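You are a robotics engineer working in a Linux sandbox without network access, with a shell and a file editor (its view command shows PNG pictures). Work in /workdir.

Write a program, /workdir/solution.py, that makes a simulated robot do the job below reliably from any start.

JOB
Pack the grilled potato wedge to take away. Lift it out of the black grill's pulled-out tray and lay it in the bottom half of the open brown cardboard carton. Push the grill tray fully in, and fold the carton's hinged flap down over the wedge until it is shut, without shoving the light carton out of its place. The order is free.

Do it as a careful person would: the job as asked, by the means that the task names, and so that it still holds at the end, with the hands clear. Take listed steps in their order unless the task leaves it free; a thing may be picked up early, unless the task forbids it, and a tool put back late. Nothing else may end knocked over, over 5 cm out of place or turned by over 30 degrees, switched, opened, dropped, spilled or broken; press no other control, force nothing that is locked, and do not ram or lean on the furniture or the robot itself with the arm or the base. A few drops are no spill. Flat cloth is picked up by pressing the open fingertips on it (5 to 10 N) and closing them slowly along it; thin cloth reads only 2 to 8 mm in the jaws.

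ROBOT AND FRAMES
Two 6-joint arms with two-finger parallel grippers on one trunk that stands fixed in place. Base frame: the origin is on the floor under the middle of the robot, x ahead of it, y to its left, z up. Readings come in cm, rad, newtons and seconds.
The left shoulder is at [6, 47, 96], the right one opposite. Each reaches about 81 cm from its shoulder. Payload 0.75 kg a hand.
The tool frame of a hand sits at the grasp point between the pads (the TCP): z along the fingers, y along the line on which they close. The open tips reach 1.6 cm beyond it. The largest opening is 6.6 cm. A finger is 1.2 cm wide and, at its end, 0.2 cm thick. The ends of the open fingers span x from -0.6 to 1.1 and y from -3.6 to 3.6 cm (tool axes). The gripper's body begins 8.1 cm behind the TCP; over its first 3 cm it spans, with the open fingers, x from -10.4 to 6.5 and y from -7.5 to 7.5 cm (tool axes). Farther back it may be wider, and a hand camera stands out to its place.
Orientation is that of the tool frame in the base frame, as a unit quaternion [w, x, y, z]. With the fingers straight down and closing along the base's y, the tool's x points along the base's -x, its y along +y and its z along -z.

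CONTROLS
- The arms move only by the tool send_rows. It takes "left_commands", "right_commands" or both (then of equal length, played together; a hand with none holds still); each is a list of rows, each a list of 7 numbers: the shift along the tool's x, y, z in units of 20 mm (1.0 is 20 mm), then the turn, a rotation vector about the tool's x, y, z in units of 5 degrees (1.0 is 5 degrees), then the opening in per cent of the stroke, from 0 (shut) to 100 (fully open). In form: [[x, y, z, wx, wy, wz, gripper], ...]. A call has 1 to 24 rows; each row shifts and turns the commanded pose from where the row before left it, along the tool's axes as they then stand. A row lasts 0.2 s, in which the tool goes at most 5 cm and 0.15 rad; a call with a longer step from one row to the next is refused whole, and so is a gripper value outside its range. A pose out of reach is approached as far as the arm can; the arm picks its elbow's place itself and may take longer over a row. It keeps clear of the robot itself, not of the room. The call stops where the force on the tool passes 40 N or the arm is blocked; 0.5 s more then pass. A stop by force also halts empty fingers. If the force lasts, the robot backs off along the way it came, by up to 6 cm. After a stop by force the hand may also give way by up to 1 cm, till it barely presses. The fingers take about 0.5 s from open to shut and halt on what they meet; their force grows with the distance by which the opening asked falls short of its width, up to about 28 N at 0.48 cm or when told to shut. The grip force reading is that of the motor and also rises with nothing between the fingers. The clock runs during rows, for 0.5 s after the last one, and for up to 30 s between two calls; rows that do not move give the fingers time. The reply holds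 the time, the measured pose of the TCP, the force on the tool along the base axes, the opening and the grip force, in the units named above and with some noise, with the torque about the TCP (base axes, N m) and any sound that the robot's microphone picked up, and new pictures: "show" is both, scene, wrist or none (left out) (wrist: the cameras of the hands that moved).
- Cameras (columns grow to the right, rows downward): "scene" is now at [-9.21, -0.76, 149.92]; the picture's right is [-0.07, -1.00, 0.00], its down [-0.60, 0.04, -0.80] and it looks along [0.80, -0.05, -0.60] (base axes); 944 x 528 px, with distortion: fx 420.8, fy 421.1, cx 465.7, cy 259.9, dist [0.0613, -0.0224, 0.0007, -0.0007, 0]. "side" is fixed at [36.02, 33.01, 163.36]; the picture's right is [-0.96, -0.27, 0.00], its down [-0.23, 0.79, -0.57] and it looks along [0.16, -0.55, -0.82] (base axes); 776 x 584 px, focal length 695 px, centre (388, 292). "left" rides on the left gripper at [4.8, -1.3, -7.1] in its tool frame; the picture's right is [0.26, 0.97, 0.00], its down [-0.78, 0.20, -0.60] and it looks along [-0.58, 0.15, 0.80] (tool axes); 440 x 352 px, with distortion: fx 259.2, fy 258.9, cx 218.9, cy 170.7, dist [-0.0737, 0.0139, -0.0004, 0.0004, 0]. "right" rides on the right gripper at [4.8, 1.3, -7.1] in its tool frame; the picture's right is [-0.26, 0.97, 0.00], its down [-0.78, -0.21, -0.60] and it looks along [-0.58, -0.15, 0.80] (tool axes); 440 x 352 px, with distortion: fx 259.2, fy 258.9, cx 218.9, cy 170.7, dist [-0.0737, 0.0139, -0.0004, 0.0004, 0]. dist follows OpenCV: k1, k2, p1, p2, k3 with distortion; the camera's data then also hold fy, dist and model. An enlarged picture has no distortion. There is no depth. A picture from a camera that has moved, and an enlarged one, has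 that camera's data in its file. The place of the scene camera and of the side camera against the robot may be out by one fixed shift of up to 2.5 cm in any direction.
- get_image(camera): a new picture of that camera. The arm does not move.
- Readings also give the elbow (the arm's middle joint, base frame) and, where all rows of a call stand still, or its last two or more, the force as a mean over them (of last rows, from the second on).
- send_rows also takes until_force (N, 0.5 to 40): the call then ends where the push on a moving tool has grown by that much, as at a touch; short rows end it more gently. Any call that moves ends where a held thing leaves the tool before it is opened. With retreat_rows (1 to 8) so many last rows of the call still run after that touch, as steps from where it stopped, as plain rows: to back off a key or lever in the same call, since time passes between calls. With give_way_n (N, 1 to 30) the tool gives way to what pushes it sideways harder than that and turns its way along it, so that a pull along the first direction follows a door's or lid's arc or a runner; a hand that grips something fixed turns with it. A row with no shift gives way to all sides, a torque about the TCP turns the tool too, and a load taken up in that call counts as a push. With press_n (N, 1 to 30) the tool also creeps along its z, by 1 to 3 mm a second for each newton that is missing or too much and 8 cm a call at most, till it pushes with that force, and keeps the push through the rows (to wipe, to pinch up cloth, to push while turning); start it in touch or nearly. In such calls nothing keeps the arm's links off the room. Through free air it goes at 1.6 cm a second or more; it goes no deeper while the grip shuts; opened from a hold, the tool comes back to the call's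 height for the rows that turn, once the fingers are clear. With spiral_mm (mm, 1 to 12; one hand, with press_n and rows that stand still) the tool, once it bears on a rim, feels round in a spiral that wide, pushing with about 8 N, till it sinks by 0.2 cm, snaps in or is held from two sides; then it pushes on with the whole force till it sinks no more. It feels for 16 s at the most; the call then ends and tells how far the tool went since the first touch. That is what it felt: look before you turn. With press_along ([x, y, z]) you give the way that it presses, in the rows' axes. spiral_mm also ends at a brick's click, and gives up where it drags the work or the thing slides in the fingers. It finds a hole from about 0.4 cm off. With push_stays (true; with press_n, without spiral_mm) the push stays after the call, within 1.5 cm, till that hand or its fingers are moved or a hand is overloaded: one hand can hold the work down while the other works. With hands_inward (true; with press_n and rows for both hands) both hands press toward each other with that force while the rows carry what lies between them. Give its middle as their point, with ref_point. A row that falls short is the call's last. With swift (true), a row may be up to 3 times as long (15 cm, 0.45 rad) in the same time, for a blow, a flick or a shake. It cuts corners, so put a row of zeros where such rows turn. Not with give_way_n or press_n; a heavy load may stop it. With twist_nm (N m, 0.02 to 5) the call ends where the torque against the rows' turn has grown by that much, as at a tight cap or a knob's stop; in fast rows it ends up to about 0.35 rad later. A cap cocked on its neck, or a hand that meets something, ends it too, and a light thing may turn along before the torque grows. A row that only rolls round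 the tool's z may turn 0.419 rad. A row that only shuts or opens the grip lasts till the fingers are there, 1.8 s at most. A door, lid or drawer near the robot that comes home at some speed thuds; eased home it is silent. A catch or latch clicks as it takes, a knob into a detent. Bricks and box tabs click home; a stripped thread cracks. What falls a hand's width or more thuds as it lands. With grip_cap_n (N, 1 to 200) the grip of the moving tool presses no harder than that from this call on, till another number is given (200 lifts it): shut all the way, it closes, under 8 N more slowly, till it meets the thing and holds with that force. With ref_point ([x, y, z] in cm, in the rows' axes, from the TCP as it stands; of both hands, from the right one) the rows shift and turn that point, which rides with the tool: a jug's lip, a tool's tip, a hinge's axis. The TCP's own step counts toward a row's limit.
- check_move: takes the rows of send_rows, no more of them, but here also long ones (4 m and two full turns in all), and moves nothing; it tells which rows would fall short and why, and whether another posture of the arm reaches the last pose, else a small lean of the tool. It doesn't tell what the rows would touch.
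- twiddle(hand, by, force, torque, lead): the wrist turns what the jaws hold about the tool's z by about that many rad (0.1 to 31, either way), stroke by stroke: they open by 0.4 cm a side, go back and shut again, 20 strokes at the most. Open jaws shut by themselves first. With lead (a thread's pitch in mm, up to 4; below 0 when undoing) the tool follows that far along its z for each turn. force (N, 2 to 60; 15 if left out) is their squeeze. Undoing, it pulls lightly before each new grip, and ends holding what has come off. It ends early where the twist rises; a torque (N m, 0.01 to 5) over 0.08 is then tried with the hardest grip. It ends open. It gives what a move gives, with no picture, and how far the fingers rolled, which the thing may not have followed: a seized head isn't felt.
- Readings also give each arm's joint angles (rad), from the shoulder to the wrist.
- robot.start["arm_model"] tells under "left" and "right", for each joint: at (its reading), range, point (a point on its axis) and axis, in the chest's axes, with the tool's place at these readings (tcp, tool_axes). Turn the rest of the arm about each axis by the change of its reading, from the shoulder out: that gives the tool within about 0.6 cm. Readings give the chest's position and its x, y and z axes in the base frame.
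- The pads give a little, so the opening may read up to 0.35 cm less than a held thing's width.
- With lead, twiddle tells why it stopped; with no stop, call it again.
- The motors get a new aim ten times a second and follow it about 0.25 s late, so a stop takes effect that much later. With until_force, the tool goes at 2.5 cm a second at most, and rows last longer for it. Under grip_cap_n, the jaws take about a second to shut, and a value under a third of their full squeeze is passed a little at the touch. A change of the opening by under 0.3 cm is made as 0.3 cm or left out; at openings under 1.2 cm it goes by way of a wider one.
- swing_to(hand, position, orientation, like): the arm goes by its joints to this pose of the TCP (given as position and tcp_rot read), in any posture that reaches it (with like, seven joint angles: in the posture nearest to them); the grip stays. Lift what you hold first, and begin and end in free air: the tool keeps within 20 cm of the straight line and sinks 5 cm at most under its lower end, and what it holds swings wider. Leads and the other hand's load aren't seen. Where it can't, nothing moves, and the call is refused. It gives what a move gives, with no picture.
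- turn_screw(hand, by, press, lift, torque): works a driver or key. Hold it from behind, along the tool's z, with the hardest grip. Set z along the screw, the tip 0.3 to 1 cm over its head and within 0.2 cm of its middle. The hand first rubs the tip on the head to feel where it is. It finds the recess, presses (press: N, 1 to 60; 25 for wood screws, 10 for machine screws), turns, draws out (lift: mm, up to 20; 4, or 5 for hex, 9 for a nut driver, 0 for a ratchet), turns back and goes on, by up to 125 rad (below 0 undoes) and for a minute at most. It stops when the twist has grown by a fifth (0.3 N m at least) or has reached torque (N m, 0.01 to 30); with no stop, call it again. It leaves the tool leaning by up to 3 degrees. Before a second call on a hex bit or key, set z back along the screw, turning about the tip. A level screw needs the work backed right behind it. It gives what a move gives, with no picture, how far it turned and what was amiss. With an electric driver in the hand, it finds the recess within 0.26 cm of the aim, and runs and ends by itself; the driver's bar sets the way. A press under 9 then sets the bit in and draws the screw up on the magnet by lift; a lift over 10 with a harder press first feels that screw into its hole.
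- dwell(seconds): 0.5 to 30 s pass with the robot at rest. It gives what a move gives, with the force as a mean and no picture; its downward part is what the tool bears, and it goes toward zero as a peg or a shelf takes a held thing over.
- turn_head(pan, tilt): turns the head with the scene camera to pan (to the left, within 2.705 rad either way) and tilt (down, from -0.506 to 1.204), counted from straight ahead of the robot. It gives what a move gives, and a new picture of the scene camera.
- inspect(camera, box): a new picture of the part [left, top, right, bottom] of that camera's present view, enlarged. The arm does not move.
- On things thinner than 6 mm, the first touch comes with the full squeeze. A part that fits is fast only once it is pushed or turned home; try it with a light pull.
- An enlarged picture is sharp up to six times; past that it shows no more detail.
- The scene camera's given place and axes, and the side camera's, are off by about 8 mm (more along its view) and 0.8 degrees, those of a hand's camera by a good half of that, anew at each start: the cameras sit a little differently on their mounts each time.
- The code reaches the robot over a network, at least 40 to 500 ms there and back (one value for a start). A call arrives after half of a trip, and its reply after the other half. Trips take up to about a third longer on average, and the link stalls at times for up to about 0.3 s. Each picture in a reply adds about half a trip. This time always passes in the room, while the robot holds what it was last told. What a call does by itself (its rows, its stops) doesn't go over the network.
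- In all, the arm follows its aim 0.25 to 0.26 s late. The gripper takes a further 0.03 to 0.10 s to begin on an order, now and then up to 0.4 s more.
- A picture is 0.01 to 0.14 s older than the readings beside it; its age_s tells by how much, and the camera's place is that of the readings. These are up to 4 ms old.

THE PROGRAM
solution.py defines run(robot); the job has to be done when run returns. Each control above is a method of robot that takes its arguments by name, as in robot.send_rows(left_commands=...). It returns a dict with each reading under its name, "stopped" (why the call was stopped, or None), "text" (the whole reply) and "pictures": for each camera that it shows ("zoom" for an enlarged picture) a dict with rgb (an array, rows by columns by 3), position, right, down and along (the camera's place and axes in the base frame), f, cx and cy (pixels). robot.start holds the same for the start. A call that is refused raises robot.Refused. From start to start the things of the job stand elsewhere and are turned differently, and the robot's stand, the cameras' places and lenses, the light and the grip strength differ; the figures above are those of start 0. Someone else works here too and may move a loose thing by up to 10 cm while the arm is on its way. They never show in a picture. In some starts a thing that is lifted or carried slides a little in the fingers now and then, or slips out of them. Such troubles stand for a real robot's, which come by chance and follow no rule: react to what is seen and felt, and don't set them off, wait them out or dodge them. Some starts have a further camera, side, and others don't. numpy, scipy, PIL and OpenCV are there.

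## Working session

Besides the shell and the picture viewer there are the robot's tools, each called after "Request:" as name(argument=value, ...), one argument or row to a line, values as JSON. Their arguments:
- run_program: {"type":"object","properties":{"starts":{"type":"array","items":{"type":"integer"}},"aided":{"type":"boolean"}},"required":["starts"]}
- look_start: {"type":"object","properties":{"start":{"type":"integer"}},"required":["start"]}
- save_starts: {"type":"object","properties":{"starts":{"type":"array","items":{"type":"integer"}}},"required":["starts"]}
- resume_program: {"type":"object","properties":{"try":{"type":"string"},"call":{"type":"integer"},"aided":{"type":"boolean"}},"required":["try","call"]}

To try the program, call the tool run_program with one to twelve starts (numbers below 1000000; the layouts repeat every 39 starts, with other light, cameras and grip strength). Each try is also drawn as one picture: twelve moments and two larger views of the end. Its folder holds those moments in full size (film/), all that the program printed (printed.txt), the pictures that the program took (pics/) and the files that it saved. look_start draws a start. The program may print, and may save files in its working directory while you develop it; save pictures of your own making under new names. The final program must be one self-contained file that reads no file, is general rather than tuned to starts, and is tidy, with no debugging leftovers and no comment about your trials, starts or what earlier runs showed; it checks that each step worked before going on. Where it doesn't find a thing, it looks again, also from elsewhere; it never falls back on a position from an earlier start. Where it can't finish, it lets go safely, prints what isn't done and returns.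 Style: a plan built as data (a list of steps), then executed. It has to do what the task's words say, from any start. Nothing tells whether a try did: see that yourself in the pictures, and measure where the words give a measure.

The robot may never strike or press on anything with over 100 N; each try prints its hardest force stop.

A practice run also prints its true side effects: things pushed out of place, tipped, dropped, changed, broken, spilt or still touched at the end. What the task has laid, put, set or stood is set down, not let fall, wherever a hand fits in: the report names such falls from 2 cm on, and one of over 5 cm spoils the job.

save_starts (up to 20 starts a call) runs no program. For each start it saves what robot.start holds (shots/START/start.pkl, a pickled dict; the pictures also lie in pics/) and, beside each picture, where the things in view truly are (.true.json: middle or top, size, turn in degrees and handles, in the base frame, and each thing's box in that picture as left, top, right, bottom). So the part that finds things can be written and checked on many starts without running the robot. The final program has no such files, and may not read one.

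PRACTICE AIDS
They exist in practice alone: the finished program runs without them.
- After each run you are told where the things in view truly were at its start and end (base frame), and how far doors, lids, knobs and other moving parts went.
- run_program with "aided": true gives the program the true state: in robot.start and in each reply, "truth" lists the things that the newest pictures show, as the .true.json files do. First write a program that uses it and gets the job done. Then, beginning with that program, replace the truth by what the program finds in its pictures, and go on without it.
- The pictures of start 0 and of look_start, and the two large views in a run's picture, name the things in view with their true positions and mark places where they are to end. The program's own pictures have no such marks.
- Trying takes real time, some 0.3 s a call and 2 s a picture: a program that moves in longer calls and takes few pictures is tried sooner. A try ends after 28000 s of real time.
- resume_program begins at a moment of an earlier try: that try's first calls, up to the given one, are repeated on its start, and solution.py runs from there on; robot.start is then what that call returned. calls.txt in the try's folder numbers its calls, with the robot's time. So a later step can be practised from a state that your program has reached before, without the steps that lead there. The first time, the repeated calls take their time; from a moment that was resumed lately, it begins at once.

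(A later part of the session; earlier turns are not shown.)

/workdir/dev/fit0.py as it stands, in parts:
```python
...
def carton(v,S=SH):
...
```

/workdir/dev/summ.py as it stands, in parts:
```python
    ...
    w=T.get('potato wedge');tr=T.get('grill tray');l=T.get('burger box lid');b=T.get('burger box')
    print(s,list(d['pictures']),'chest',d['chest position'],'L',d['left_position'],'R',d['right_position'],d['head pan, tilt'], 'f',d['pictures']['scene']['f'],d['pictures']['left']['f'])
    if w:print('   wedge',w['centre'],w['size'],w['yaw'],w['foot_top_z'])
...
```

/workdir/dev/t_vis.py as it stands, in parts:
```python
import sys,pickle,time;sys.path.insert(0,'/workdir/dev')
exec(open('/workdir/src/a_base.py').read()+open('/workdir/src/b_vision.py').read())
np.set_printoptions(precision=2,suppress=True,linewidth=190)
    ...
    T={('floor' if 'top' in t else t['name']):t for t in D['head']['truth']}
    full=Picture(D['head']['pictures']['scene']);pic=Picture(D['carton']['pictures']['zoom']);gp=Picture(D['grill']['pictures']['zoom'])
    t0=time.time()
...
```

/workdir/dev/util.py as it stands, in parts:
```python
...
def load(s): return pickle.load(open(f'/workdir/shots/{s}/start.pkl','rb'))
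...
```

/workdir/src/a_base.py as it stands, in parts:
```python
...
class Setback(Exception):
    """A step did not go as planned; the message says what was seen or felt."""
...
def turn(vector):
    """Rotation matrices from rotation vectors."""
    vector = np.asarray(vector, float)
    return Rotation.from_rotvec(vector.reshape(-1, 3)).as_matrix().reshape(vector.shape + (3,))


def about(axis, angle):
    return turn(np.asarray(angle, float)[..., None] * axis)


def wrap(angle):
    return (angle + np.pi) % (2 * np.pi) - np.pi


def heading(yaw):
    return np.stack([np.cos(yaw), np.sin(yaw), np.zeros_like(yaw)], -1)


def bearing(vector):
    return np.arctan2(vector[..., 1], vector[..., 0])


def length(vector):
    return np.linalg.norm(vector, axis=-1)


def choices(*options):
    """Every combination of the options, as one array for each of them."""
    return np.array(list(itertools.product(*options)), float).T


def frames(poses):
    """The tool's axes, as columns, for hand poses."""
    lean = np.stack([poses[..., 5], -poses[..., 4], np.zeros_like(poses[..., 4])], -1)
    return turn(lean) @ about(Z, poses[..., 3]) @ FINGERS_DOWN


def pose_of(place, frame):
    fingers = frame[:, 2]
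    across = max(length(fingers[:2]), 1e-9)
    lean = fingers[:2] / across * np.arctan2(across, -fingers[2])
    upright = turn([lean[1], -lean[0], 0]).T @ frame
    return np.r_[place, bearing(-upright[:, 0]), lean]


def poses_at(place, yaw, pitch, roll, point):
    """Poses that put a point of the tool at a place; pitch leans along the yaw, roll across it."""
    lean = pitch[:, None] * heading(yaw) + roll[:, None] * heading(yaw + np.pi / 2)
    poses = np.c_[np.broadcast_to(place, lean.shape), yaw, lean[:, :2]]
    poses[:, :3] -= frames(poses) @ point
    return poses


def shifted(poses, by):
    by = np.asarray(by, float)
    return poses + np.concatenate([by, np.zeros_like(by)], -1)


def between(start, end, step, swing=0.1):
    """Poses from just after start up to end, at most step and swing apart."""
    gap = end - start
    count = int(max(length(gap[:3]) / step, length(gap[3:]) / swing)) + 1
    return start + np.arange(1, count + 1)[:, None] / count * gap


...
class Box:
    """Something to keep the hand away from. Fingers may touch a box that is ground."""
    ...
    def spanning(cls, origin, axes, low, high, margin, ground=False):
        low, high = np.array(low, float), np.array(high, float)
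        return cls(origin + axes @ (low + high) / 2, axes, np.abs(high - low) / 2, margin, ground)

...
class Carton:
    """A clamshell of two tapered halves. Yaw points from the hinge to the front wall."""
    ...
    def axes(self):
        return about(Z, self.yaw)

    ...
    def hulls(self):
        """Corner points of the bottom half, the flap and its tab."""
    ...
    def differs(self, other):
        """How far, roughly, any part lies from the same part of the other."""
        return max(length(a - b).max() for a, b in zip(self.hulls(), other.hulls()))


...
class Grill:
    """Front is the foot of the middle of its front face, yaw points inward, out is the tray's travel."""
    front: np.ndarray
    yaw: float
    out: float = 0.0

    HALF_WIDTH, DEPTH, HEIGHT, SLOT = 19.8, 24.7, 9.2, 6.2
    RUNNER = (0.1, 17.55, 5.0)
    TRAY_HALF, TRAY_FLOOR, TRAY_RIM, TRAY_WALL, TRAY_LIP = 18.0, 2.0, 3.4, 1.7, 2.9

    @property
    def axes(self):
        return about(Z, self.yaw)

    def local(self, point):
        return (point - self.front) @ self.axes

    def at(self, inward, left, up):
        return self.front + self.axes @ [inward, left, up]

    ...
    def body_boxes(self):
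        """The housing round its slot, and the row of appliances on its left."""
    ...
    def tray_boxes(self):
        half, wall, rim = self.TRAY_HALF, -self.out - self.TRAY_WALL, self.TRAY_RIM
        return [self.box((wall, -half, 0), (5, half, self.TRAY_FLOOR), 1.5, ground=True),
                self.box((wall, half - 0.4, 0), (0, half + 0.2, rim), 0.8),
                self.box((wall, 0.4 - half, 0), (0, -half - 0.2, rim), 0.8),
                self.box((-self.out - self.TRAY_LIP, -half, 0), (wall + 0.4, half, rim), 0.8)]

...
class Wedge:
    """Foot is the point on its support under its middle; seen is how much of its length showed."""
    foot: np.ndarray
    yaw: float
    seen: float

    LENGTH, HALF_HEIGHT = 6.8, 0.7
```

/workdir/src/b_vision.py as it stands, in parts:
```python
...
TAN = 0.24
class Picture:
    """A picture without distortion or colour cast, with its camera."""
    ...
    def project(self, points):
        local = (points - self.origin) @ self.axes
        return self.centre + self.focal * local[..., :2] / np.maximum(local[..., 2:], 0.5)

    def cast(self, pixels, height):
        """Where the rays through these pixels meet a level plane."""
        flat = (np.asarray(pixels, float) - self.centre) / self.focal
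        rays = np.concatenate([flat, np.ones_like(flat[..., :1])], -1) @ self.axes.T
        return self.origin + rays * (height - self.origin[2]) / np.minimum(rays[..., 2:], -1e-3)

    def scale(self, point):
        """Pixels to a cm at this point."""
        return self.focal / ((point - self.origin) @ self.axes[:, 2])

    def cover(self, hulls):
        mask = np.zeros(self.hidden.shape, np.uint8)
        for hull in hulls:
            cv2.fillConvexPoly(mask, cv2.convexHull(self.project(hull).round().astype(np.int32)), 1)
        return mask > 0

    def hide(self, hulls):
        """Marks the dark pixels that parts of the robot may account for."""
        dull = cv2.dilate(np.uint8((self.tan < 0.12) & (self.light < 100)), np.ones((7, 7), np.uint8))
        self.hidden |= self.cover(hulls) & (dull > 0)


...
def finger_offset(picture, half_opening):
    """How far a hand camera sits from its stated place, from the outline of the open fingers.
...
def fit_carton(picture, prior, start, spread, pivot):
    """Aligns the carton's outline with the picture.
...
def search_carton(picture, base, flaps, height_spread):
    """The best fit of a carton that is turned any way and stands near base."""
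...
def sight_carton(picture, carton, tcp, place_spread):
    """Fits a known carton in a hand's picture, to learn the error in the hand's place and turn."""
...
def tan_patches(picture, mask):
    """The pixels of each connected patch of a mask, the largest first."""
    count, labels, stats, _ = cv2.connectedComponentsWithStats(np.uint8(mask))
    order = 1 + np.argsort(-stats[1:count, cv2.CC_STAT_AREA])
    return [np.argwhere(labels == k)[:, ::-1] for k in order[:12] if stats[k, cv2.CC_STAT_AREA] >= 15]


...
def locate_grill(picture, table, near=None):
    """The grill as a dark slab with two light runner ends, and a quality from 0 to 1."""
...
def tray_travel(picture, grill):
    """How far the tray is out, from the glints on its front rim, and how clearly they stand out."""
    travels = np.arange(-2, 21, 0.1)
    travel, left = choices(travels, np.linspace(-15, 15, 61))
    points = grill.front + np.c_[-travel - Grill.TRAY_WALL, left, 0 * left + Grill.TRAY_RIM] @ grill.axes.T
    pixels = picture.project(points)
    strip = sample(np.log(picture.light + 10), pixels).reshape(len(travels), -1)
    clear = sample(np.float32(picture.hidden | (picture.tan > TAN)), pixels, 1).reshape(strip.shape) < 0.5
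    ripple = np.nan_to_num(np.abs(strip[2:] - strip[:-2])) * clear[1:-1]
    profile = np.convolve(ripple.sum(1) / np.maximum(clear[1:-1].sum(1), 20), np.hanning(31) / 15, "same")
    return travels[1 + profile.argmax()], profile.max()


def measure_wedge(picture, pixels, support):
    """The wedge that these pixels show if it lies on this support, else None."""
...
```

```bash
cd /workdir/src; python3 - <<'E'
s=open('a_base.py').read()
s=s.replace("TRAY_HALF, TRAY_FLOOR, TRAY_RIM, TRAY_WALL, TRAY_LIP = 18.0, 2.0, 3.4, 1.7, 2.9","TRAY_HALF, TRAY_FLOOR, TRAY_RIM, TRAY_WALL, TRAY_LIP = 18.0, 2.0, 3.4, 1.7, 2.8")
s=s.replace("LENGTH, HALF_HEIGHT = 6.8, 0.7","LENGTH, HALF_WIDTH, HALF_HEIGHT = 6.8, 0.85, 0.6")
open('a_base.py','w').write(s)
s=open('b_vision.py').read()
s=s.replace("np.c_[-travel - Grill.TRAY_WALL, left,","np.c_[-travel - Grill.TRAY_LIP, left,").replace("np.arange(-2, 21, 0.1)","np.arange(-2.5, 21, 0.1)")
open('b_vision.py','w').write(s)
E
cat > c_arm.py <<'E'


# ---------------------------------------------------------------------------------------- the arms

UPPER_ARM, FOREARM, HAND = 30.59, 30.0, 19.97
SHOULDER = np.array([6.0, 47.0, 0.0])
STROKE = 6.6
TIP = np.array([0.3, 0.0, 1.6])
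EASY_REACH, FULL_REACH = 56.5, 59.3

# Spheres that fill a finger (x, y beyond the pad, z, radius) and the rest of the hand.
FINGER = np.array([[0.0, 0.15, 1.3, 0.3], [0.6, 0.15, 1.3, 0.3], [-0.2, 0.45, 0.4, 0.5], [0.7, 0.45, 0.4, 0.5],
                   [-0.4, 0.7, -0.6, 0.7], [0.8, 0.7, -0.6, 0.7], [-0.6, 0.95, -1.8, 0.95], [0.9, 0.95, -1.8, 0.95],
                   [-1.0, 1.2, -3.2, 1.2], [1.1, 1.2, -3.2, 1.2], [-1.5, 1.4, -4.7, 1.5], [1.5, 1.4, -4.7, 1.5],
                   [0.0, 1.2, -6.4, 1.9]])
BODY = np.array([[x, y, -8.5, 1.8] for x in (-1.3, 1.3) for y in (-6.1, -3.1, 0, 3.1, 6.1)]
                + [[3.2, 0, -10, 2], [-5.5, 0, -11.2, 2.4], [-9.2, -0.8, -11.2, 2.9], [-9.2, 0.8, -11.2, 2.9],
                   [-1.4, 0, -11.8, 3], [0, 0, -14.5, 3.2], [0, 0, -17.3, 3.4], [0, 0, -20, 3.9]])
HAND_CAMERA = np.array([5.1, -1.3, -8.2, 1.7])


def joint_angles(wrist, frame):
    """Waist, shoulder, elbow, forearm roll, wrist pitch and wrist spin; wrist counts from the shoulder."""
    span = np.clip(length(wrist), 5, UPPER_ARM + FOREARM - 0.01)
    waist = bearing(wrist)
    shoulder = (np.arccos(wrist[..., 2] / length(wrist))
                - np.arccos((UPPER_ARM ** 2 + span ** 2 - FOREARM ** 2) / (2 * UPPER_ARM * span)))
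    elbow = np.arccos((span ** 2 - UPPER_ARM ** 2 - FOREARM ** 2) / (2 * UPPER_ARM * FOREARM))
    hand = about(Y, -shoulder - elbow) @ about(Z, -waist) @ frame
    return np.stack([waist, shoulder, elbow, np.arctan2(hand[..., 1, 2], hand[..., 0, 2]),
                     np.arccos(np.clip(hand[..., 2, 2], -1, 1)), np.arctan2(hand[..., 2, 1], -hand[..., 2, 0])], -1)


def linkage(angles):
    """Elbow, wrist and TCP, counted from the shoulder, and the tool's axes."""
    upper = about(Z, angles[..., 0]) @ about(Y, angles[..., 1])
    fore = upper @ about(Y, angles[..., 2])
    frame = fore @ about(Z, angles[..., 3]) @ about(Y, angles[..., 4]) @ about(Z, angles[..., 5])
    elbow = UPPER_ARM * upper[..., 2]
    wrist = elbow + FOREARM * fore[..., 2]
    return elbow, wrist, wrist + HAND * frame[..., 2], frame


def friction_lead(angles, way):
    """How far each joint's aim must run ahead, given the way that it last moved."""
    lead = way * np.array([0.003, 0.007, 0.009, 0.003, 0.004, 0.003])
    if way[1] < 0:
        lead[1] = -0.0008 * max(length(linkage(angles)[1][:2]) - 11, 5)
    return lead


class Arm:
    """One arm, moved in world poses. Offset, twist and mount are what it has learnt of its own errors."""

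    def __init__(self, robot, side):
        self.robot, self.side = robot, side
        self.sign = 1 if side == "left" else -1
        self.anchor = np.array(robot.start["chest position"], float) + SHOULDER * [1, self.sign, 1]
        self.offset, self.twist, self.mount = np.zeros(3), np.eye(3), np.zeros(3)
        self.aligned = False
        self.note(robot.start)
        self.opening = STROKE
        self.grip_cap = 200
        self.reset_aim()

    def note(self, reply):
        w, x, y, z = reply[f"{self.side}_tcp_rot"]
        self.read_place = np.array(reply[f"{self.side}_position"], float)
        self.read_frame = Rotation.from_quat([x, y, z, w]).as_matrix()
        self.read_angles = joint_angles(self.read_place - HAND * self.read_frame[:, 2] - self.anchor, self.read_frame)
        self.width = reply[f"{self.side}_width"]

    def reset_aim(self):
        self.aim = (self.read_place, self.read_frame)
        self.goal, self.way, self.trim = self.read_angles, np.zeros(6), np.zeros(6)

    @property
    def shoulder(self):
        return self.anchor + self.offset

    @property
    def place(self):
        return self.read_place + self.offset

    @property
    def frame(self):
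        return self.twist @ self.read_frame

    @property
    def tip(self):
        return self.place + self.frame @ TIP

    @property
    def pose(self):
        return self.unwound(pose_of(self.place, self.frame))

    @property
    def holding(self):
        return self.opening == 0 and 0.5 < self.width < 2.8

    def wrists(self, poses):
        return poses[..., :3] - HAND * frames(poses)[..., 2] @ self.twist - self.shoulder

    def angles(self, poses):
        return joint_angles(self.wrists(poses), self.twist.T @ frames(poses))

    def unwound(self, poses):
        """The same poses, with the yaw that the wrist reaches without passing its end stop."""
        poses = np.array(poses, float)
        centre = bearing(self.wrists(poses))
        poses[..., 3] = centre + wrap(poses[..., 3] - centre)
        return poses

    def drawn_in(self, poses, limit=EASY_REACH + 1):
        """The poses, moved level toward the shoulder where the wrist would lie beyond the limit."""
        wrist = self.wrists(poses)
        out = length(wrist[..., :2])
        excess = np.maximum(out - np.sqrt(np.maximum(limit ** 2 - wrist[..., 2] ** 2, 1)), 0)
        return shifted(poses, -excess[..., None] * heading(bearing(wrist)))

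    def strain(self, poses):
        """A cost for postures near the arm's limits; infinite beyond them."""
        span = length(self.wrists(poses))
        _, _, _, roll, pitch, spin = np.moveaxis(np.abs(self.angles(poses)), -1, 0)
        nearness = np.stack([(span - EASY_REACH) / (FULL_REACH - EASY_REACH), (20 - span) / 6, (roll - 1.3) / 0.9,
                             (pitch - 1.95) / 0.18, (0.5 - pitch) / 0.3, (spin - 2.6) / 0.3], -1)
        return np.where(nearness.max(-1) > 1, np.inf, 2 * (np.maximum(nearness, 0) ** 2).sum(-1))

    def spheres(self, poses, opening):
        """Centres and radii of the spheres that fill the fingers, the hand and the forearm at each pose."""
        fingers = np.r_[FINGER + [0, opening / 2, 0, 0], (FINGER + [0, opening / 2, 0, 0]) * [1, -1, 1, 1]]
        hand = np.r_[fingers, BODY, [HAND_CAMERA * [1, self.sign, 1, 1]]]
        centres = poses[:, None, :3] + hand[:, :3] @ np.swapaxes(frames(poses), 1, 2)
        elbow, wrist, _, _ = linkage(self.angles(poses))
        forearm = self.shoulder + wrist[:, None] + np.linspace(0.13, 0.65, 5)[:, None] * (elbow - wrist)[:, None]
        return np.concatenate([centres, forearm], 1), np.r_[hand[:, 3], [3.6] * 5]

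    def crowding(self, poses, opening, boxes, load=(), wider=1.0):
        """For each pose: 0 where every box has its margin, 1 where something touches, more where it cuts in."""
        centres, radii = self.spheres(poses, opening)
        low = np.arange(len(radii)) < 2 * len(FINGER)
        low &= radii < 1
        if len(load):
            carried = poses[:, None, :3] + load @ np.swapaxes(frames(poses), 1, 2)
            centres = np.concatenate([centres, carried], 1)
            radii, low = np.r_[radii, [Wedge.HALF_HEIGHT] * len(load)], np.r_[low, [True] * len(load)]
        worst = np.zeros(len(poses))
        for box in boxes:
            gaps = box.distance(centres) - radii
            gaps = gaps[:, ~low] if box.ground else gaps
            worst = np.maximum(worst, 1 - gaps.min(1) / (box.margin * wider))
        return worst

    def shadows(self, margin):
        """Convex shapes round the whole arm as it stands, for telling what it hides in a picture."""
        centres, radii = self.spheres(self.pose[None], self.width)
        elbow, wrist, _, _ = linkage(self.read_angles)
        ball = choices(*[(-1, 0, 1)] * 3).T
        ball = ball[length(ball) > 0]
        ball /= length(ball)[:, None]
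        links = [self.shoulder + np.r_[a + ball * (4.5 + margin), b + ball * (4.5 + margin)]
                 for a, b in ((0 * elbow, elbow), (elbow, wrist))]
        return [centre + ball * (radius + margin) for centre, radius in zip(centres[0], radii)] + links

    def send(self, rows, **options):
        reply = self.robot.send_rows(**{f"{self.side}_commands": rows}, show="none", grip_cap_n=self.grip_cap,
                                     **options)
        self.note(reply)
        if reply["stopped"]:
            self.reset_aim()
            raise Setback(f"the {self.side} arm was stopped: {reply['stopped']}")

    def rows_to(self, angles):
        """The rows that take the aim to these joint angles, allowing for friction."""
        moving = np.abs(angles - self.goal) > 3e-4
        self.way = np.where(moving, np.sign(angles - self.goal), self.way)
        self.goal = angles
        _, _, place, frame = linkage(angles + friction_lead(angles, self.way) + self.trim)
        place = place + self.anchor
        shift, swing = place - self.aim[0], Rotation.from_matrix(self.aim[1].T @ frame).as_rotvec()
        count = int(max(length(shift) / 4.5, length(swing) / 0.14)) + 1
        rows = [[*((self.aim[1] @ turn(swing * k / count)).T @ shift / count / 2),
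                 *(np.degrees(swing) / count / 5), 100 * self.opening / STROKE] for k in range(count)]
        self.aim = (place, frame)
        return np.array(rows).tolist()

    def follow(self, poses, learn=True):
        """Moves through the poses, a row each. In free air, what is left over trims later aims."""
        if np.isinf(self.strain(poses[-1:])).any() and length(self.wrists(poses[-1])) > FULL_REACH + 0.8:
            raise Setback(f"a pose lies beyond the {self.side} arm's reach")
        self.goal = self.read_angles if learn else self.goal
        rows = [row for angles in self.angles(poses) for row in self.rows_to(angles)]
        for first in range(0, len(rows), 24):
            self.send(rows[first:first + 24])
        if learn:
            self.trim = np.clip(self.trim + 0.7 * wrap(self.goal - self.read_angles), -0.03, 0.03)

    def glide(self, pose, step=1.0, stride=2.5):
        """A straight, careful move in short calls that ends close to the pose."""
        for stop in between(self.pose, self.unwound(pose), stride, 0.3):
            self.follow(between(self.pose, stop, step))
        self.settle(pose)

    def settle(self, pose, within=0.25):
        for _ in range(3):
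            if length(self.place - pose[:3]) > within:
                self.follow(pose[None])

    def feel(self, pose, direction, free, limit, step=0.25):
        """Creeps on from a pose until something halts the hand; returns how far it got, or None.

        A halt counts only past the free distance. The aim is left where the hand barely presses.
        """
        start, reached = self.place, [0.0]
        for ahead in np.arange(1, round(limit / step) + 4) * step:
            self.follow(shifted(pose, direction * ahead)[None], learn=False)
            reached.append((self.place - start) @ direction)
            if len(reached) > 3 and reached[-1] - reached[-4] < 0.8 * step:
                if reached[-1] >= free or ahead - reached[-1] > 1.3:
                    self.follow(shifted(pose, direction * reached[-1])[None], learn=False)
                    return reached[-1]
        return None

    def grip(self, opening, cap=200):
        self.opening, self.grip_cap = opening, cap
        self.send([[0.0] * 6 + [100 * opening / STROKE]] * (6 if cap < 8 else 2))

    def view(self):
        """A picture of the hand's camera, which is given in the tool frame."""
        reply = self.robot.get_image(camera=self.side)
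        self.note(reply)
        picture = Picture(reply["pictures"][self.side])
        picture.origin = (picture.origin - self.read_place) @ self.read_frame + self.mount
        picture.axes = self.read_frame.T @ picture.axes
        return picture

    def look(self):
        """A picture of the hand's camera, which is placed in the world."""
        picture = self.view()
        picture.origin = self.place + self.frame @ picture.origin
        picture.axes = self.frame @ picture.axes
        picture.hide(self.shadows(0.4)[:2 * len(FINGER)])
        return picture

    def travel(self, pose, boxes, top, load=()):
        """Goes up, across and down to a pose, no higher than it takes to keep clear."""
        start, end = self.pose, self.unwound(pose)
        limit = max(EASY_REACH + 1, length(self.wrists(np.array([start, end]))).max())
        routes = []
        for height in np.r_[np.arange(min(start[2], end[2]), top, 1.5), top]:
            corners = [start] + [shifted(p, Z * max(height - p[2], 0)) for p in (start, end)] + [end]
            legs = [self.drawn_in(between(a, b, 2.0), limit) for a, b in zip(corners, corners[1:])
                    if length(a - b) > 0.01]
            path = np.concatenate(legs or [end[None]])
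            crowd = self.crowding(path, max(self.opening, self.width), boxes, load, wider=1.7)
            awkward = np.isinf(self.strain(path)).sum()
            routes.append((20 * crowd.max() ** 2 + (crowd ** 2).sum() + 0.1 * height + 0.5 * awkward, len(routes), legs))
        for leg in min(routes)[2]:
            for part in np.array_split(leg, len(leg) // 12 + 1):
                self.follow(part)
        self.settle(end)
E
cat > d_plan.py <<'E'


# --------------------------------------------------------------------------------- choosing poses

GRIP_FORCE = 4.0


@dataclass(frozen=True)
class Move:
    """A chosen hand pose with the way up from it; crowding is as Arm.crowding gives it."""
    pose: np.ndarray
    back: np.ndarray
    opening: float
    crowding: float
    cost: float

    def backed(self, arm, distance):
        limit = max(EASY_REACH + 1, length(arm.wrists(self.pose)))
        return arm.drawn_in(shifted(self.pose, self.back * distance), limit)


def price(arm, poses, backs, costs, opening, boxes, load=(), keep=500, distances=(3, 6, 9, 13)):
    """Adds strain and crowding, at each pose and on the way up from it, to the costs of the likeliest poses."""
    costs, crowd = costs + arm.strain(poses), np.full(len(poses), np.inf)
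    live = np.flatnonzero(np.isfinite(costs))
    if len(live):
        crowd[live] = arm.crowding(poses[live], opening, boxes, load)
        live = live[np.argsort(costs[live] + 12 * crowd[live] ** 2)[:keep]]
        limit = np.maximum(EASY_REACH + 1, length(arm.wrists(poses[live])))
        for distance in distances:
            raised = arm.drawn_in(shifted(poses[live], backs[live] * distance), limit)
            crowd[live] = np.maximum(crowd[live], arm.crowding(raised, opening, boxes, load))
            costs[live] += np.minimum(arm.strain(raised), 10) / 4
    total = np.full(len(poses), np.inf)
    total[live] = costs[live] + 12 * crowd[live] ** 2
    return total, crowd


def cheapest(poses, backs, opening, costs, crowd):
    best = costs.argmin()
    return Move(poses[best], backs[best], opening, crowd[best], costs[best])


def wedge_load(pitch, shift=0.0):
    """Points along a wedge in the tool frame, as a hand holds it that took it at this pitch."""
    along = np.array([-np.cos(pitch), 0, np.sin(pitch)])
    up = np.array([-np.sin(pitch), 0, -np.cos(pitch)]) * [-1, 1, 1]
    return TIP + Wedge.HALF_HEIGHT * up + (np.linspace(-2.8, 2.8, 5) - shift)[:, None] * along * [1, 1, -1]


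def plan_laying(arm, carton, boxes, load, pitch, changes=(0.0,)):
    """The best pose for setting a load down on the carton's floor."""
    yaw, change, roll, spot = choices(np.radians(np.arange(0, 360, 15)), changes, (-0.2, 0, 0.2), range(9))
    aside = np.where(spot > 0, 1.4, 0)[:, None] * heading(carton.yaw + spot * np.pi / 4)
    poses = arm.unwound(poses_at(carton.base + aside, yaw, pitch + change, roll, load.mean(0)))
    frame = frames(poses)
    lowest = np.minimum((load @ frame[:, 2, :, None])[..., 0].min(1) - Wedge.HALF_HEIGHT,
                        frame[:, 2] @ TIP - 0.4 * np.abs(frame[:, 2, 0]) - np.abs(frame[:, 2, 1]))
    poses[:, 2] = carton.base[2] + Carton.THICKNESS - lowest
    costs = 6 * np.abs(change) + 5 * np.abs(roll) + 0.4 * (spot > 0) + 0.1 * np.abs(arm.angles(poses)[:, 5])
    backs = np.tile(Z, (len(poses), 1))
    return cheapest(poses, backs, 3.0, *price(arm, poses, backs, costs, 3.0, boxes, load, keep=150))


def plan_grasp(arm, wedge, boxes, pitch_costs):
    """The best pose for closing the fingers across the wedge; pitch_costs maps each pitch to a further cost."""
    flip, skew, pitch, roll, shift = choices((0, np.pi), (-0.35, 0, 0.35), pitch_costs, (-0.3, -0.15, 0, 0.15, 0.3),
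                                             (-1.4, -0.7, 0, 0.7, 1.4))
    yaw = wedge.yaw + flip
    moves = []
    for opening, price_of_opening in ((4.8, 0), (3.4, 0.8)):
        spot = wedge.foot + shift[:, None] * heading(yaw) + (opening / 2 * np.abs(np.sin(roll)))[:, None] * Z
        poses = arm.unwound(poses_at(spot, yaw + skew, pitch, roll, TIP))
        costs = (price_of_opening + 5 * np.abs(skew) + 30 * roll ** 2 + 3 * np.abs(roll) + 2 * pitch ** 2
                 + 0.8 * shift ** 2 + 0.2 * np.abs(arm.angles(poses)[:, 5]) + [pitch_costs[p] for p in pitch])
        backs = -frames(poses)[..., 2]
        costs, crowd = price(arm, poses, backs, costs, opening, boxes, keep=200)
        best = costs.argmin()
        moves.append((cheapest(poses, backs, opening, costs, crowd), pitch[best], shift[best]))
    return min(moves, key=lambda move: move[0].cost)


def plan_view(arm, target, boxes, distance):
    """A pose from which the hand's camera sees the target clear of the fingers."""
    swing, pitch = choices(np.linspace(-1, 1, 9), np.linspace(-0.3, 0.6, 7))
    sight = np.array([4.8, -1.3 * arm.sign, -7.1]) + distance * np.array([-0.36, 0.12 * arm.sign, 0.925])
    poses = arm.unwound(poses_at(target, bearing(target - arm.shoulder) + swing, pitch, 0 * pitch, sight))
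    costs = (np.abs(swing) + 2 * np.abs(pitch) + 3 * arm.strain(poses)
             + 30 * arm.crowding(poses, STROKE, boxes, wider=2.5) ** 2)
    if np.isinf(costs.min()):
        raise Setback(f"the {arm.side} hand cannot get a view of the place")
    return poses[costs.argmin()]
E
python3 - <<'E'
exec(''.join(open('/workdir/src/'+f).read() for f in('a_base.py','b_vision.py','c_arm.py','d_plan.py')))
np.set_printoptions(precision=2,suppress=True)
for pitch in(0.4,-0.4):
    P=poses_at(np.zeros(3),np.array([0.]),np.array([pitch]),np.array([0.]),TIP)
    print(P,frames(P)[0][:,2]);print(P[0,:3]+wedge_load(pitch,1.0)@frames(P)[0].T)
E
```

```text
[[-0.35  0.    1.59  0.    0.4   0.  ]] [ 0.39  0.   -0.92]
[[-3.08  0.   -2.31]
 [-2.1   0.   -1.3 ]
 [-1.13  0.   -0.3 ]
 [-0.15  0.    0.7 ]
 [ 0.82  0.    1.71]]
[[ 0.9   0.    1.36  0.   -0.4   0.  ]] [-0.39  0.   -0.92]
[[-2.22  0.    3.14]
 [-1.24  0.    2.14]
 [-0.27  0.    1.14]
 [ 0.71  0.    0.13]
 [ 1.68  0.   -0.87]]
```

```bash
cd /workdir/src; python3 - <<'E'
s=open('d_plan.py').read()
s=s.replace("-np.cos(pitch)]) * [-1, 1, 1]","-np.cos(pitch)])").replace("* along * [1, 1, -1]","* along")
open('d_plan.py','w').write(s)
E
cat > e_job.py <<'E'


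# ------------------------------------------------------------------------- what the robot knows

WORKTOP_AIM = np.array([42.0, -12.0, 80.0])
HEAD_SWEEP = ((0, 0), (0.35, -0.1), (-0.35, -0.1), (0, -0.3))
BENCH_FRONT, BENCH_TOP = 17.5, -12.7


class Job:
    """The robot, and the things as they were last seen."""

    def __init__(self, robot):
        self.robot = robot
        self.arms = [Arm(robot, "right"), Arm(robot, "left")]
        self.scene = Picture(robot.start["pictures"]["scene"])
        self.carton = self.grill = self.table = None
        self.carrier, self.load, self.pitch = self.arms[0], (), 0.0

    @property
    def top(self):
        """A height for the TCP that clears everything on the worktop."""
        return self.table + 27

    def fixtures(self):
        bench = self.arms[0].shoulder * [0, 0, 1] + self.arms[0].offset * [1, 1, 0]
        return [Box.spanning(self.table * Z, np.eye(3), (0, -100, -10), (100, 100, 0), 1.5, ground=True),
                Box.spanning(bench, np.eye(3), (-40, -62, BENCH_TOP - 5), (BENCH_FRONT, 62, BENCH_TOP), 2.0),
                *self.grill.body_boxes()]

    def obstacles(self):
        return self.fixtures() + self.grill.tray_boxes() + self.carton.boxes()

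    def travel(self, arm, pose):
        """Takes one arm to a pose, with the other out of its way."""
        for other in self.arms:
            if other is not arm:
                self.park(other)
        arm.travel(pose, self.obstacles(), self.top, self.load if arm.holding else ())

    def park(self, arm):
        pose = np.r_[arm.shoulder + [29, 2 * arm.sign - 5, 20], 0, 0.9, 0]
        if length(arm.place - pose[:3]) < 3:
            return
        if self.grill is None:
            arm.follow(between(arm.pose, pose, 3))
        else:
            arm.travel(pose, self.obstacles(), self.top, self.load if arm.holding else ())

    def seen(self, data):
        picture = Picture(data)
        for arm in self.arms:
            picture.hide(arm.shadows(1.5 if arm.aligned else 4))
        return picture

    def aim_head(self, pan, tilt):
        sight = WORKTOP_AIM - self.scene.origin
        reply = self.robot.turn_head(pan=float(bearing(sight) + pan),
                                     tilt=float(min(np.arctan2(-sight[2], length(sight[:2])) + tilt, 1.2)))
        self.scene = self.seen(reply["pictures"]["scene"])

    def look(self, centre, half_width):
        """An enlarged picture of the scene camera round a point."""
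        size = np.array(self.scene.hidden.shape[::-1])
        half = size * min(half_width * self.scene.scale(centre) / size[0], 0.5)
        middle = np.clip(self.scene.project(centre), half, size - half)
        box = [int(edge) for edge in (*(middle - half), *(middle + half))]
        return self.seen(self.robot.inspect(camera="scene", box=box)["pictures"]["zoom"])

    def carton_stays(self):
        """Looks whether the carton still stands as last seen, and keeps what it sees if so."""
        picture = self.look(self.carton.middle, 30)
        fit = fit_carton(picture, self.carton, np.zeros(8), [1, 1, 0.1, 0.1, 0.2] + [1e-4] * 3, picture.origin)
        stays = fit.overlap > 0.8 and fit.carton.differs(self.carton) < 1.2
        if stays and fit.good:
            self.carton = fit.carton
        return stays

    def find_carton(self):
        """Finds the carton anew, wherever it stands and however far it is open."""
        flaps = np.radians([0, 25, 55, 85, 110, 140])
        for sweep in HEAD_SWEEP:
            self.aim_head(*sweep)
            table = WORKTOP_AIM[2] if self.table is None else self.table
            for pixels in tan_patches(self.scene, self.scene.tan > TAN)[:3]:
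                middle = self.scene.cast(pixels.mean(0), table + 5)
                if len(pixels) < 50 * self.scene.scale(middle) ** 2 or length(middle - WORKTOP_AIM) > 55:
                    continue
                fit = search_carton(self.look(middle, 30), middle - 5 * Z, flaps, 3 if self.table is None else 0.1)
                if fit.good:
                    self.carton = fit.carton
                    self.table = fit.carton.base[2] if self.table is None else self.table
                    return
            for arm in self.arms:
                self.park(arm)
        raise Setback("the carton is not to be seen")

    def update_carton(self):
        """Returns whether the carton has moved, having found it again if so."""
        moved = not self.carton_stays()
        if moved:
            self.find_carton()
        return moved

    def find_grill(self):
        for sweep in HEAD_SWEEP:
            self.aim_head(*sweep)
            rough, _ = locate_grill(self.scene, self.table)
            picture = self.look(rough.at(0, 0, 4), 42)
            grill, quality = locate_grill(picture, self.table, rough)
            out, clearness = tray_travel(picture, grill)
            if quality > 0.45 and clearness > 0.08:
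                self.grill = replace(grill, out=out)
                return
        raise Setback("the grill and its tray are not to be seen")

    def wedge_in(self, picture):
        """The loose wedge in a picture, in the tray or on the worktop, else None."""
        size = int(1.2 * picture.scale(self.carton.middle).clip(1, 40)) | 1
        carton = cv2.dilate(np.uint8(picture.cover(self.carton.hulls())), np.ones((size, size), np.uint8)) > 0
        found = []
        for pixels in tan_patches(picture, (picture.tan > 0.21) & ~carton):
            tan, yellow = (np.median(image[pixels[:, 1], pixels[:, 0]]) for image in (picture.tan, picture.yellow))
            floor = self.table + Grill.TRAY_FLOOR
            in_tray = self.grill.in_tray(picture.cast(pixels.mean(0), floor + Wedge.HALF_HEIGHT))
            wedge = measure_wedge(picture, pixels, floor if in_tray else self.table)
            if wedge and 0.25 < tan < 0.5 and (in_tray or yellow > 32 and self.grill.local(wedge.foot)[0] < 3):
                found.append((in_tray, yellow, len(found), wedge))
        return max(found)[-1] if found else None

    def find_wedge(self):
        """Looks with the scene camera, then with a hand's camera from above."""
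        places = [self.grill.at(-9, left, Grill.TRAY_FLOOR) for left in (0, 22, -10, 45)]
        for place in places[:2]:
            wedge = self.wedge_in(self.look(place, 36))
            if wedge:
                return wedge
        for place in places:
            arm = min(self.arms, key=lambda arm: length(arm.shoulder - place))
            arm.grip(STROKE)
            self.travel(arm, plan_view(arm, place, self.obstacles(), 32))
            wedge = self.wedge_in(arm.look()) or self.wedge_in(self.look(place, 36))
            if wedge:
                return wedge
        raise Setback("the wedge is not to be seen")

    def align(self, arm):
        """Learns where the hand truly is and how it is turned, from its view of the carton."""
        for distance in (33, 38, 29, 35):
            if arm.aligned:
                return
            arm.grip(STROKE)
            self.travel(arm, plan_view(arm, self.carton.middle, self.obstacles(), distance))
            if self.update_carton():
                continue
            fit = sight_carton(arm.look(), self.carton, arm.place, 1.5 if self.arms[0].aligned else 2.5)
            error = self.carton.base - fit.carton.base
            if fit.good and length(arm.offset + error) < 6.5 and length(fit.twist) < 0.25:
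                arm.offset, arm.twist, arm.aligned = arm.offset + error, turn(fit.twist) @ arm.twist, True
                for other in self.arms:
                    other.offset = other.offset if other.aligned else arm.offset
        if not arm.aligned:
            raise Setback(f"the {arm.side} hand's camera does not show the carton where the scene camera does")


# --------------------------------------------------------------------------------------- the steps

def clear_view(job):
    """Opens and parks both hands, and lets each camera find its place from the fingers."""
    for arm in job.arms:
        arm.grip(STROKE)
        job.park(arm)
        offset, quality = finger_offset(arm.view(), arm.width / 2)
        if quality > 0.5:
            arm.mount = arm.mount + offset


def survey(job):
    job.find_carton()
    job.find_grill()
    job.align(job.arms[0])


def approach_wedge(job, arm, wedge, grasp):
    """Comes down over the wedge, looking on the way. Returns the corrected grasp, or None if the wedge is off."""
    for distance in (11, 5.5, 2.8):
        if distance > 10:
            arm.grip(STROKE)
            job.travel(arm, grasp.backed(arm, distance))
        else:
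            arm.glide(grasp.backed(arm, distance))
        seen = job.wedge_in(arm.look())
        if seen is None:
            return None
        along = heading(seen.yaw)
        slack = max(Wedge.LENGTH - seen.seen - 0.3, 0) / 2
        error = seen.foot - wedge.foot
        error -= along * np.clip(error @ along, -slack, slack)
        swing = wrap(2 * (seen.yaw - wedge.yaw)) / 2
        if length(error) > 2 or abs(swing) > 0.3:
            return None
        wedge = replace(wedge, foot=wedge.foot + error)
        grasp = replace(grasp, pose=shifted(grasp.pose, error))
        if arm.opening != grasp.opening:
            arm.grip(grasp.opening)
    return grasp


def pick_up_wedge(job):
    arm = job.carrier
    if arm.holding:
        return
    job.update_carton()
    wedge = job.find_wedge()
    boxes = job.obstacles()
    pitch_costs = {pitch: min(plan_laying(arm, job.carton, boxes, wedge_load(pitch), pitch, (-0.2, 0, 0.2)).cost, 30)
                   for pitch in np.arange(-0.6, 0.8, 0.15)}
    grasp, job.pitch, shift = plan_grasp(arm, wedge, boxes, pitch_costs)
    if grasp.crowding > 1:
        raise Setback("there is no room for the fingers round the wedge")
    grasp = approach_wedge(job, arm, wedge, grasp)
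    if grasp is None:
        raise Setback("the wedge is no longer where it was seen")
    above = shifted(grasp.pose, 1.5 * Z)
    arm.glide(above)
    if arm.feel(above, -Z, 0.3, 3) is None:
        raise Setback("the fingertips did not meet what the wedge lies on")
    arm.grip(0, GRIP_FORCE)
    job.load = wedge_load(job.pitch, shift)
    arm.glide(shifted(arm.pose, 1.5 * Z))
    arm.glide(grasp.backed(arm, 5))


def wedge_held(job):
    return job.carrier.holding


def lay_wedge(job):
    arm = job.carrier
    job.update_carton()
    laying = plan_laying(arm, job.carton, job.obstacles(), job.load, job.pitch, (-0.35, -0.2, -0.1, 0, 0.1, 0.2, 0.35))
    if laying.crowding > 1:
        raise Setback("there is no room for the hand in the carton")
    job.travel(arm, laying.backed(arm, 7))
    if not job.carton_stays():
        raise Setback("the carton is no longer where it was seen")
    above = shifted(laying.pose, 1.4 * Z)
    arm.glide(above)
    arm.feel(above, -Z, 0.3, 2.4)
    if not arm.holding:
        raise Setback("the wedge has left the fingers")
    arm.glide(shifted(arm.pose, 0.2 * Z))
    arm.grip(laying.opening)
    arm.glide(shifted(arm.pose, 2 * Z))
    arm.glide(laying.backed(arm, 7))


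def push_tray(job):
    arm, grill = job.arms[0], job.grill
    boxes = job.fixtures() + job.carton.boxes()
    options = []
    for left, first, last in choices((0, -6, 6), (-0.15, 0, 0.15, 0.3), (0.3, 0.45)).T:
        tips = np.array([grill.at(-Grill.TRAY_LIP - back, left, 1.3) for back in (grill.out + 3.2, 3)])
        start, end = arm.unwound(poses_at(tips, np.full(2, grill.yaw), np.array([first, last]), np.zeros(2), TIP))
        path = np.r_[between(shifted(start, 8 * Z), start, 2), between(start, shifted(end, 2.5 * grill.axes[:, 0]), 2)]
        cost = 12 * arm.crowding(path, 0, boxes).max() ** 2 + arm.strain(path).max()
        options.append((cost + 0.05 * abs(left) + last - first, len(options), start, end))
    _, _, start, end = min(options)
    arm.grip(0, 10)
    job.travel(arm, shifted(start, 6 * Z))
    arm.glide(start)
    arm.follow(between(start, end, 0.8), learn=False)
    job.pushed = arm.feel(end, grill.axes[:, 0], 1.0, 6, step=0.2)
    job.grill = replace(grill, out=0.0)
    arm.glide(shifted(end, 2 * Z))
E
cat > /workdir/dev/build.py <<'E'
import sys
parts=['a_base.py','b_vision.py','c_arm.py','d_plan.py','e_job.py']
src=''.join(open('/workdir/src/'+f).read() for f in parts)
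import os
if os.path.exists('/workdir/src/f_run.py'):src+=open('/workdir/src/f_run.py').read()
open('/workdir/dev/prog.py','w').write(src)
if len(sys.argv)>1 and sys.argv[1]=='final':open('/workdir/solution.py','w').write(src)
elif len(sys.argv)>1:open('/workdir/solution.py','w').write(open('/workdir/dev/'+sys.argv[1]).read())
E
cat > /workdir/dev/spy.py <<'E'
"""dev harness: wraps robot and prog functions to log to log.txt / log.pkl"""
import sys,pickle,time,traceback,functools,dataclasses
sys.path.insert(0,'/workdir/dev')
import numpy as np, prog
np.set_printoptions(precision=2,suppress=True,linewidth=220)
LOG=open('log.txt','w');TRUTH={};CALLS=[0]
def log(*a):print(*a,file=LOG,flush=True)
class Spy:
    def __init__(s,robot):
        s._r=robot;s.start=robot.start;s.Refused=robot.Refused;s.last={};s.note('start',robot.start,{})
    def note(s,name,r,kw):
        extra=[l for l in r['text'].split('\n') if not l.startswith(('left_','right_','chest','head','clock','right joints','left joints')) and l.strip()] if name=='send_rows' else []
        for t in r.get('truth',[]) or []:TRUTH['floor' if 'top' in t else t['name']]=t
        st=[]
        for n,k in(('potato wedge','centre'),('floor','top'),('floor','yaw'),('burger box lid','now'),('grill tray','now')):
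            if n in TRUTH and s.last.get((n,k))!=TRUTH[n][k]:s.last[n,k]=TRUTH[n][k];st.append(f'{n[-5:]}.{k}={TRUTH[n][k]}')
        h='left' if 'left_commands' in kw else 'right'
        if name=='send_rows':log(f'  #{CALLS[0]} {r["clock"]} {h[0]} n{len(kw[h+"_commands"])}',np.array(r[h+'_position']),'F',np.array(r[h+'_ft_force']).round(),'w',r[h+'_width'],r[h+'_grip_force'],r['stopped'] or '',extra or '',*st)
        else:log(f'  #{CALLS[0]} {name}',*st)
    def __getattr__(s,name):
        f=getattr(s._r,name)
        def g(**kw):
            r=f(**kw);CALLS[0]+=1;s.note(name,r,kw);return r
        return g
def short(v):
    if dataclasses.is_dataclass(v):return type(v).__name__+'('+', '.join(short(getattr(v,f.name)) for f in dataclasses.fields(v))+')'
    if isinstance(v,(tuple,list)):return '('+', '.join(short(x) for x in v)+')'
    if isinstance(v,(float,np.floating)):return f'{v:.2f}'
    return str(v)
def trace(owner,*names):
    for name in names:
        def mk(f,name):
            @functools.wraps(f)
            def g(*a,**k):
                t=time.process_time()
                try:r=f(*a,**k)
                except Exception as e:log('!',name,repr(e));raise
                log('>',name,short(r),f'[{time.process_time()-t:.1f}s]');return r
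            return g
        if hasattr(owner,name):setattr(owner,name,mk(getattr(owner,name),name))
trace(prog,'finger_offset','search_carton','sight_carton','locate_grill','tray_travel','plan_grasp','plan_view','approach_wedge','plan_folding','plan_sweep')
trace(prog.Job,'carton_stays','wedge_in','wedge_on_floor');trace(prog.Arm,'feel')
E
cat > /workdir/dev/x1.py <<'E'
import sys;sys.path.insert(0,'/workdir/dev')
from spy import *
def run(robot):
    job=prog.Job(Spy(robot))
    try:
        for f in(prog.clear_view,prog.survey,prog.pick_up_wedge,prog.lay_wedge,prog.push_tray):
            log('==',f.__name__);f(job)
        job.park(job.arms[0]);job.find_grill();job.update_carton();job.look(job.carton.base,12)
        log(job.arms[0].offset,job.arms[0].twist)
        pickle.dump((job.carton,job.grill,job.table,[(a.offset,a.twist,a.mount,a.aligned) for a in job.arms]),open('state.pkl','wb'))
    except Exception:log(traceback.format_exc());print('failed',traceback.format_exc()[-300:])
E
cd /workdir; python3 dev/build.py x1.py; python3 -c "
import sys;sys.path.insert(0,'dev');import prog"
```

```text
(no output)
```

Request:
run_program(
  starts=[5,0],
  aided=true,
)

```text
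start 5: the program ran to its end; ended at 4 s after 3 calls; force stops 0; side effects: none; picture: runs/007_start5/film.png
truly, at the start (base frame, cm): potato wedge middle [43.3, -39.1, 82.7], turned 0.0 degrees; burger box top [33.9, -6.5, 80.2], turned 24.0 degrees; grill tray middle [40.2, -35.2, 82.2], slid to 17.0 (shut 0.0, open 19.0); burger box lid middle [29.3, 3.8, 89.0], turned to 110.2 degrees (shut 0.0, open 165.0); mince toast middle [43.0, 77.0, 97.8], turned -20.0 degrees; glass plate middle [43.0, 77.0, 96.7], turned -90.0 degrees; baking tray middle [53.5, 77.5, 96.2], turned 0.0 degrees; party grill middle [61.5, -34.0, 84.6], turned -86.0 degrees; tongs middle [62.1, 77.9, 97.5], turned -20.0 degrees; white cheese piece middle [38.0, 20.0, 81.5], turned -90.0 degrees; food box middle [62.8, 78.5, 98.9], turned 0.0 degrees; burger box middle [33.9, -6.5, 81.8], turned 24.0 degrees; olive tongs middle [66.6, 20.4, 90.7], turned -85.0 degrees; tongs arm middle [64.1, 79.6, 97.4], turned to -0.0 degrees (shut 0.0, open 15.0)
truly, at the end (base frame, cm): potato wedge middle [43.3, -39.1, 82.7], turned 0.0 degrees; burger box top [33.9, -6.5, 80.2], turned 24.0 degrees; grill tray middle [40.2, -35.2, 82.2], slid to 17.0 (shut 0.0, open 19.0); burger box lid middle [29.3, 3.8, 89.0], turned to 110.2 degrees (shut 0.0, open 165.0); mince toast middle [43.0, 77.0, 97.8], turned -20.0 degrees; glass plate middle [43.0, 77.0, 96.7], turned -90.0 degrees; baking tray middle [53.5, 77.5, 96.2], turned 0.0 degrees; tongs middle [62.1, 77.9, 97.5], turned -20.0 degrees; white cheese piece middle [38.0, 20.0, 81.5], turned -90.0 degrees; food box middle [62.8, 78.5, 98.9], turned 0.0 degrees; olive tongs middle [66.6, 20.4, 90.7], turned -85.0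 degrees; tongs arm middle [64.1, 79.6, 97.4], turned to -0.0 degrees (shut 0.0, open 15.0)
truly, parts that move: grill tray slides from 0 (shut) to 190 (open) mm: 170 at the start, 170 to 170 on the way, 170 at the end; burger box lid turns from 0 (shut) to 165 (open) degrees: 110.2 at the start, 110.2 to 110.2 on the way, 110.2 at the end; tongs arm turns from 0 (shut) to 15 (open) degrees: -0 at the start, -0 to -0 on the way, -0 at the end
failed                              ~~~~~~~~^^
  File "/workdir/dev/prog.py", line 784, in view
    self.note(reply)
    ~~~~~~~~~^^^^^^^
  File "/workdir/dev/prog.py", line 620, in note
    w, x, y, z = reply[f"{self.side}_tcp_rot"]
                 ~~~~~^^^^^^^^^^^^^^^^^^^^^^^^
KeyError: 'right_tcp_rot'

start 0: the program ran to its end; ended at 5 s after 3 calls; force stops 0; side effects: none; picture: runs/007_start0/film.png
truly, at the start (base frame, cm): potato wedge middle [56.2, -23.2, 82.7], turned 135.0 degrees; burger box top [49.1, 3.9, 80.2], turned -72.0 degrees; grill tray middle [50.2, -35.2, 82.2], slid to 17.0 (shut 0.0, open 19.0); burger box lid middle [59.8, 7.5, 89.0], turned to 110.2 degrees (shut 0.0, open 165.0); burger box middle [49.1, 3.9, 81.8], turned -72.0 degrees; white cheese piece middle [48.0, 20.0, 81.5], turned -90.0 degrees
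truly, at the end (base frame, cm): potato wedge middle [56.2, -23.2, 82.7], turned 135.0 degrees; burger box top [49.1, 3.9, 80.2], turned -72.0 degrees; grill tray middle [50.2, -35.2, 82.2], slid to 17.0 (shut 0.0, open 19.0); burger box lid middle [59.8, 7.5, 89.0], turned to 110.2 degrees (shut 0.0, open 165.0); burger box middle [49.1, 3.9, 81.8], turned -72.0 degrees; white cheese piece middle [48.0, 20.0, 81.5], turned -90.0 degrees
truly, parts that move: grill tray slides from 0 (shut) to 190 (open) mm: 170 at the start, 170 to 170 on the way, 170 at the end; burger box lid turns from 0 (shut) to 165 (open) degrees: 110.2 at the start, 110.2 to 110.2 on the way, 110.2 at the end
failed                              ~~~~~~~~^^
  File "/workdir/dev/prog.py", line 784, in view
    self.note(reply)
    ~~~~~~~~~^^^^^^^
  File "/workdir/dev/prog.py", line 620, in note
    w, x, y, z = reply[f"{self.side}_tcp_rot"]
                 ~~~~~^^^^^^^^^^^^^^^^^^^^^^^^
KeyError: 'right_tcp_rot'
```

```bash
cd /workdir/src; python3 - <<'E'
s=open('c_arm.py').read()
s=s.replace('''    def send(self, rows, **options):
        reply = self.robot.send_rows(**{f"{self.side}_commands": rows}, show="none", grip_cap_n=self.grip_cap,
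                                     **options)
''','''    def send(self, rows, show="none"):
        reply = self.robot.send_rows(**{f"{self.side}_commands": rows}, show=show, grip_cap_n=self.grip_cap)
''')
s=s.replace('''{reply['stopped']}")
''','''{reply['stopped']}")
        return reply

    def rest(self, count, show="none"):
        return self.send([[0.0] * 6 + [100 * self.opening / STROKE]] * count, show)
''')
s=s.replace('''        self.send([[0.0] * 6 + [100 * opening / STROKE]] * (6 if cap < 8 else 2))''','''        self.rest(6 if cap < 8 else 2)''')
s=s.replace('''        reply = self.robot.get_image(camera=self.side)
        self.note(reply)
        picture = Picture(reply["pictures"][self.side])
''','''        picture = Picture(self.rest(1, show="wrist")["pictures"][self.side])
''')
open('c_arm.py','w').write(s)
E
cd /workdir; python3 dev/build.py x1.py
```

```text
(no output)
```

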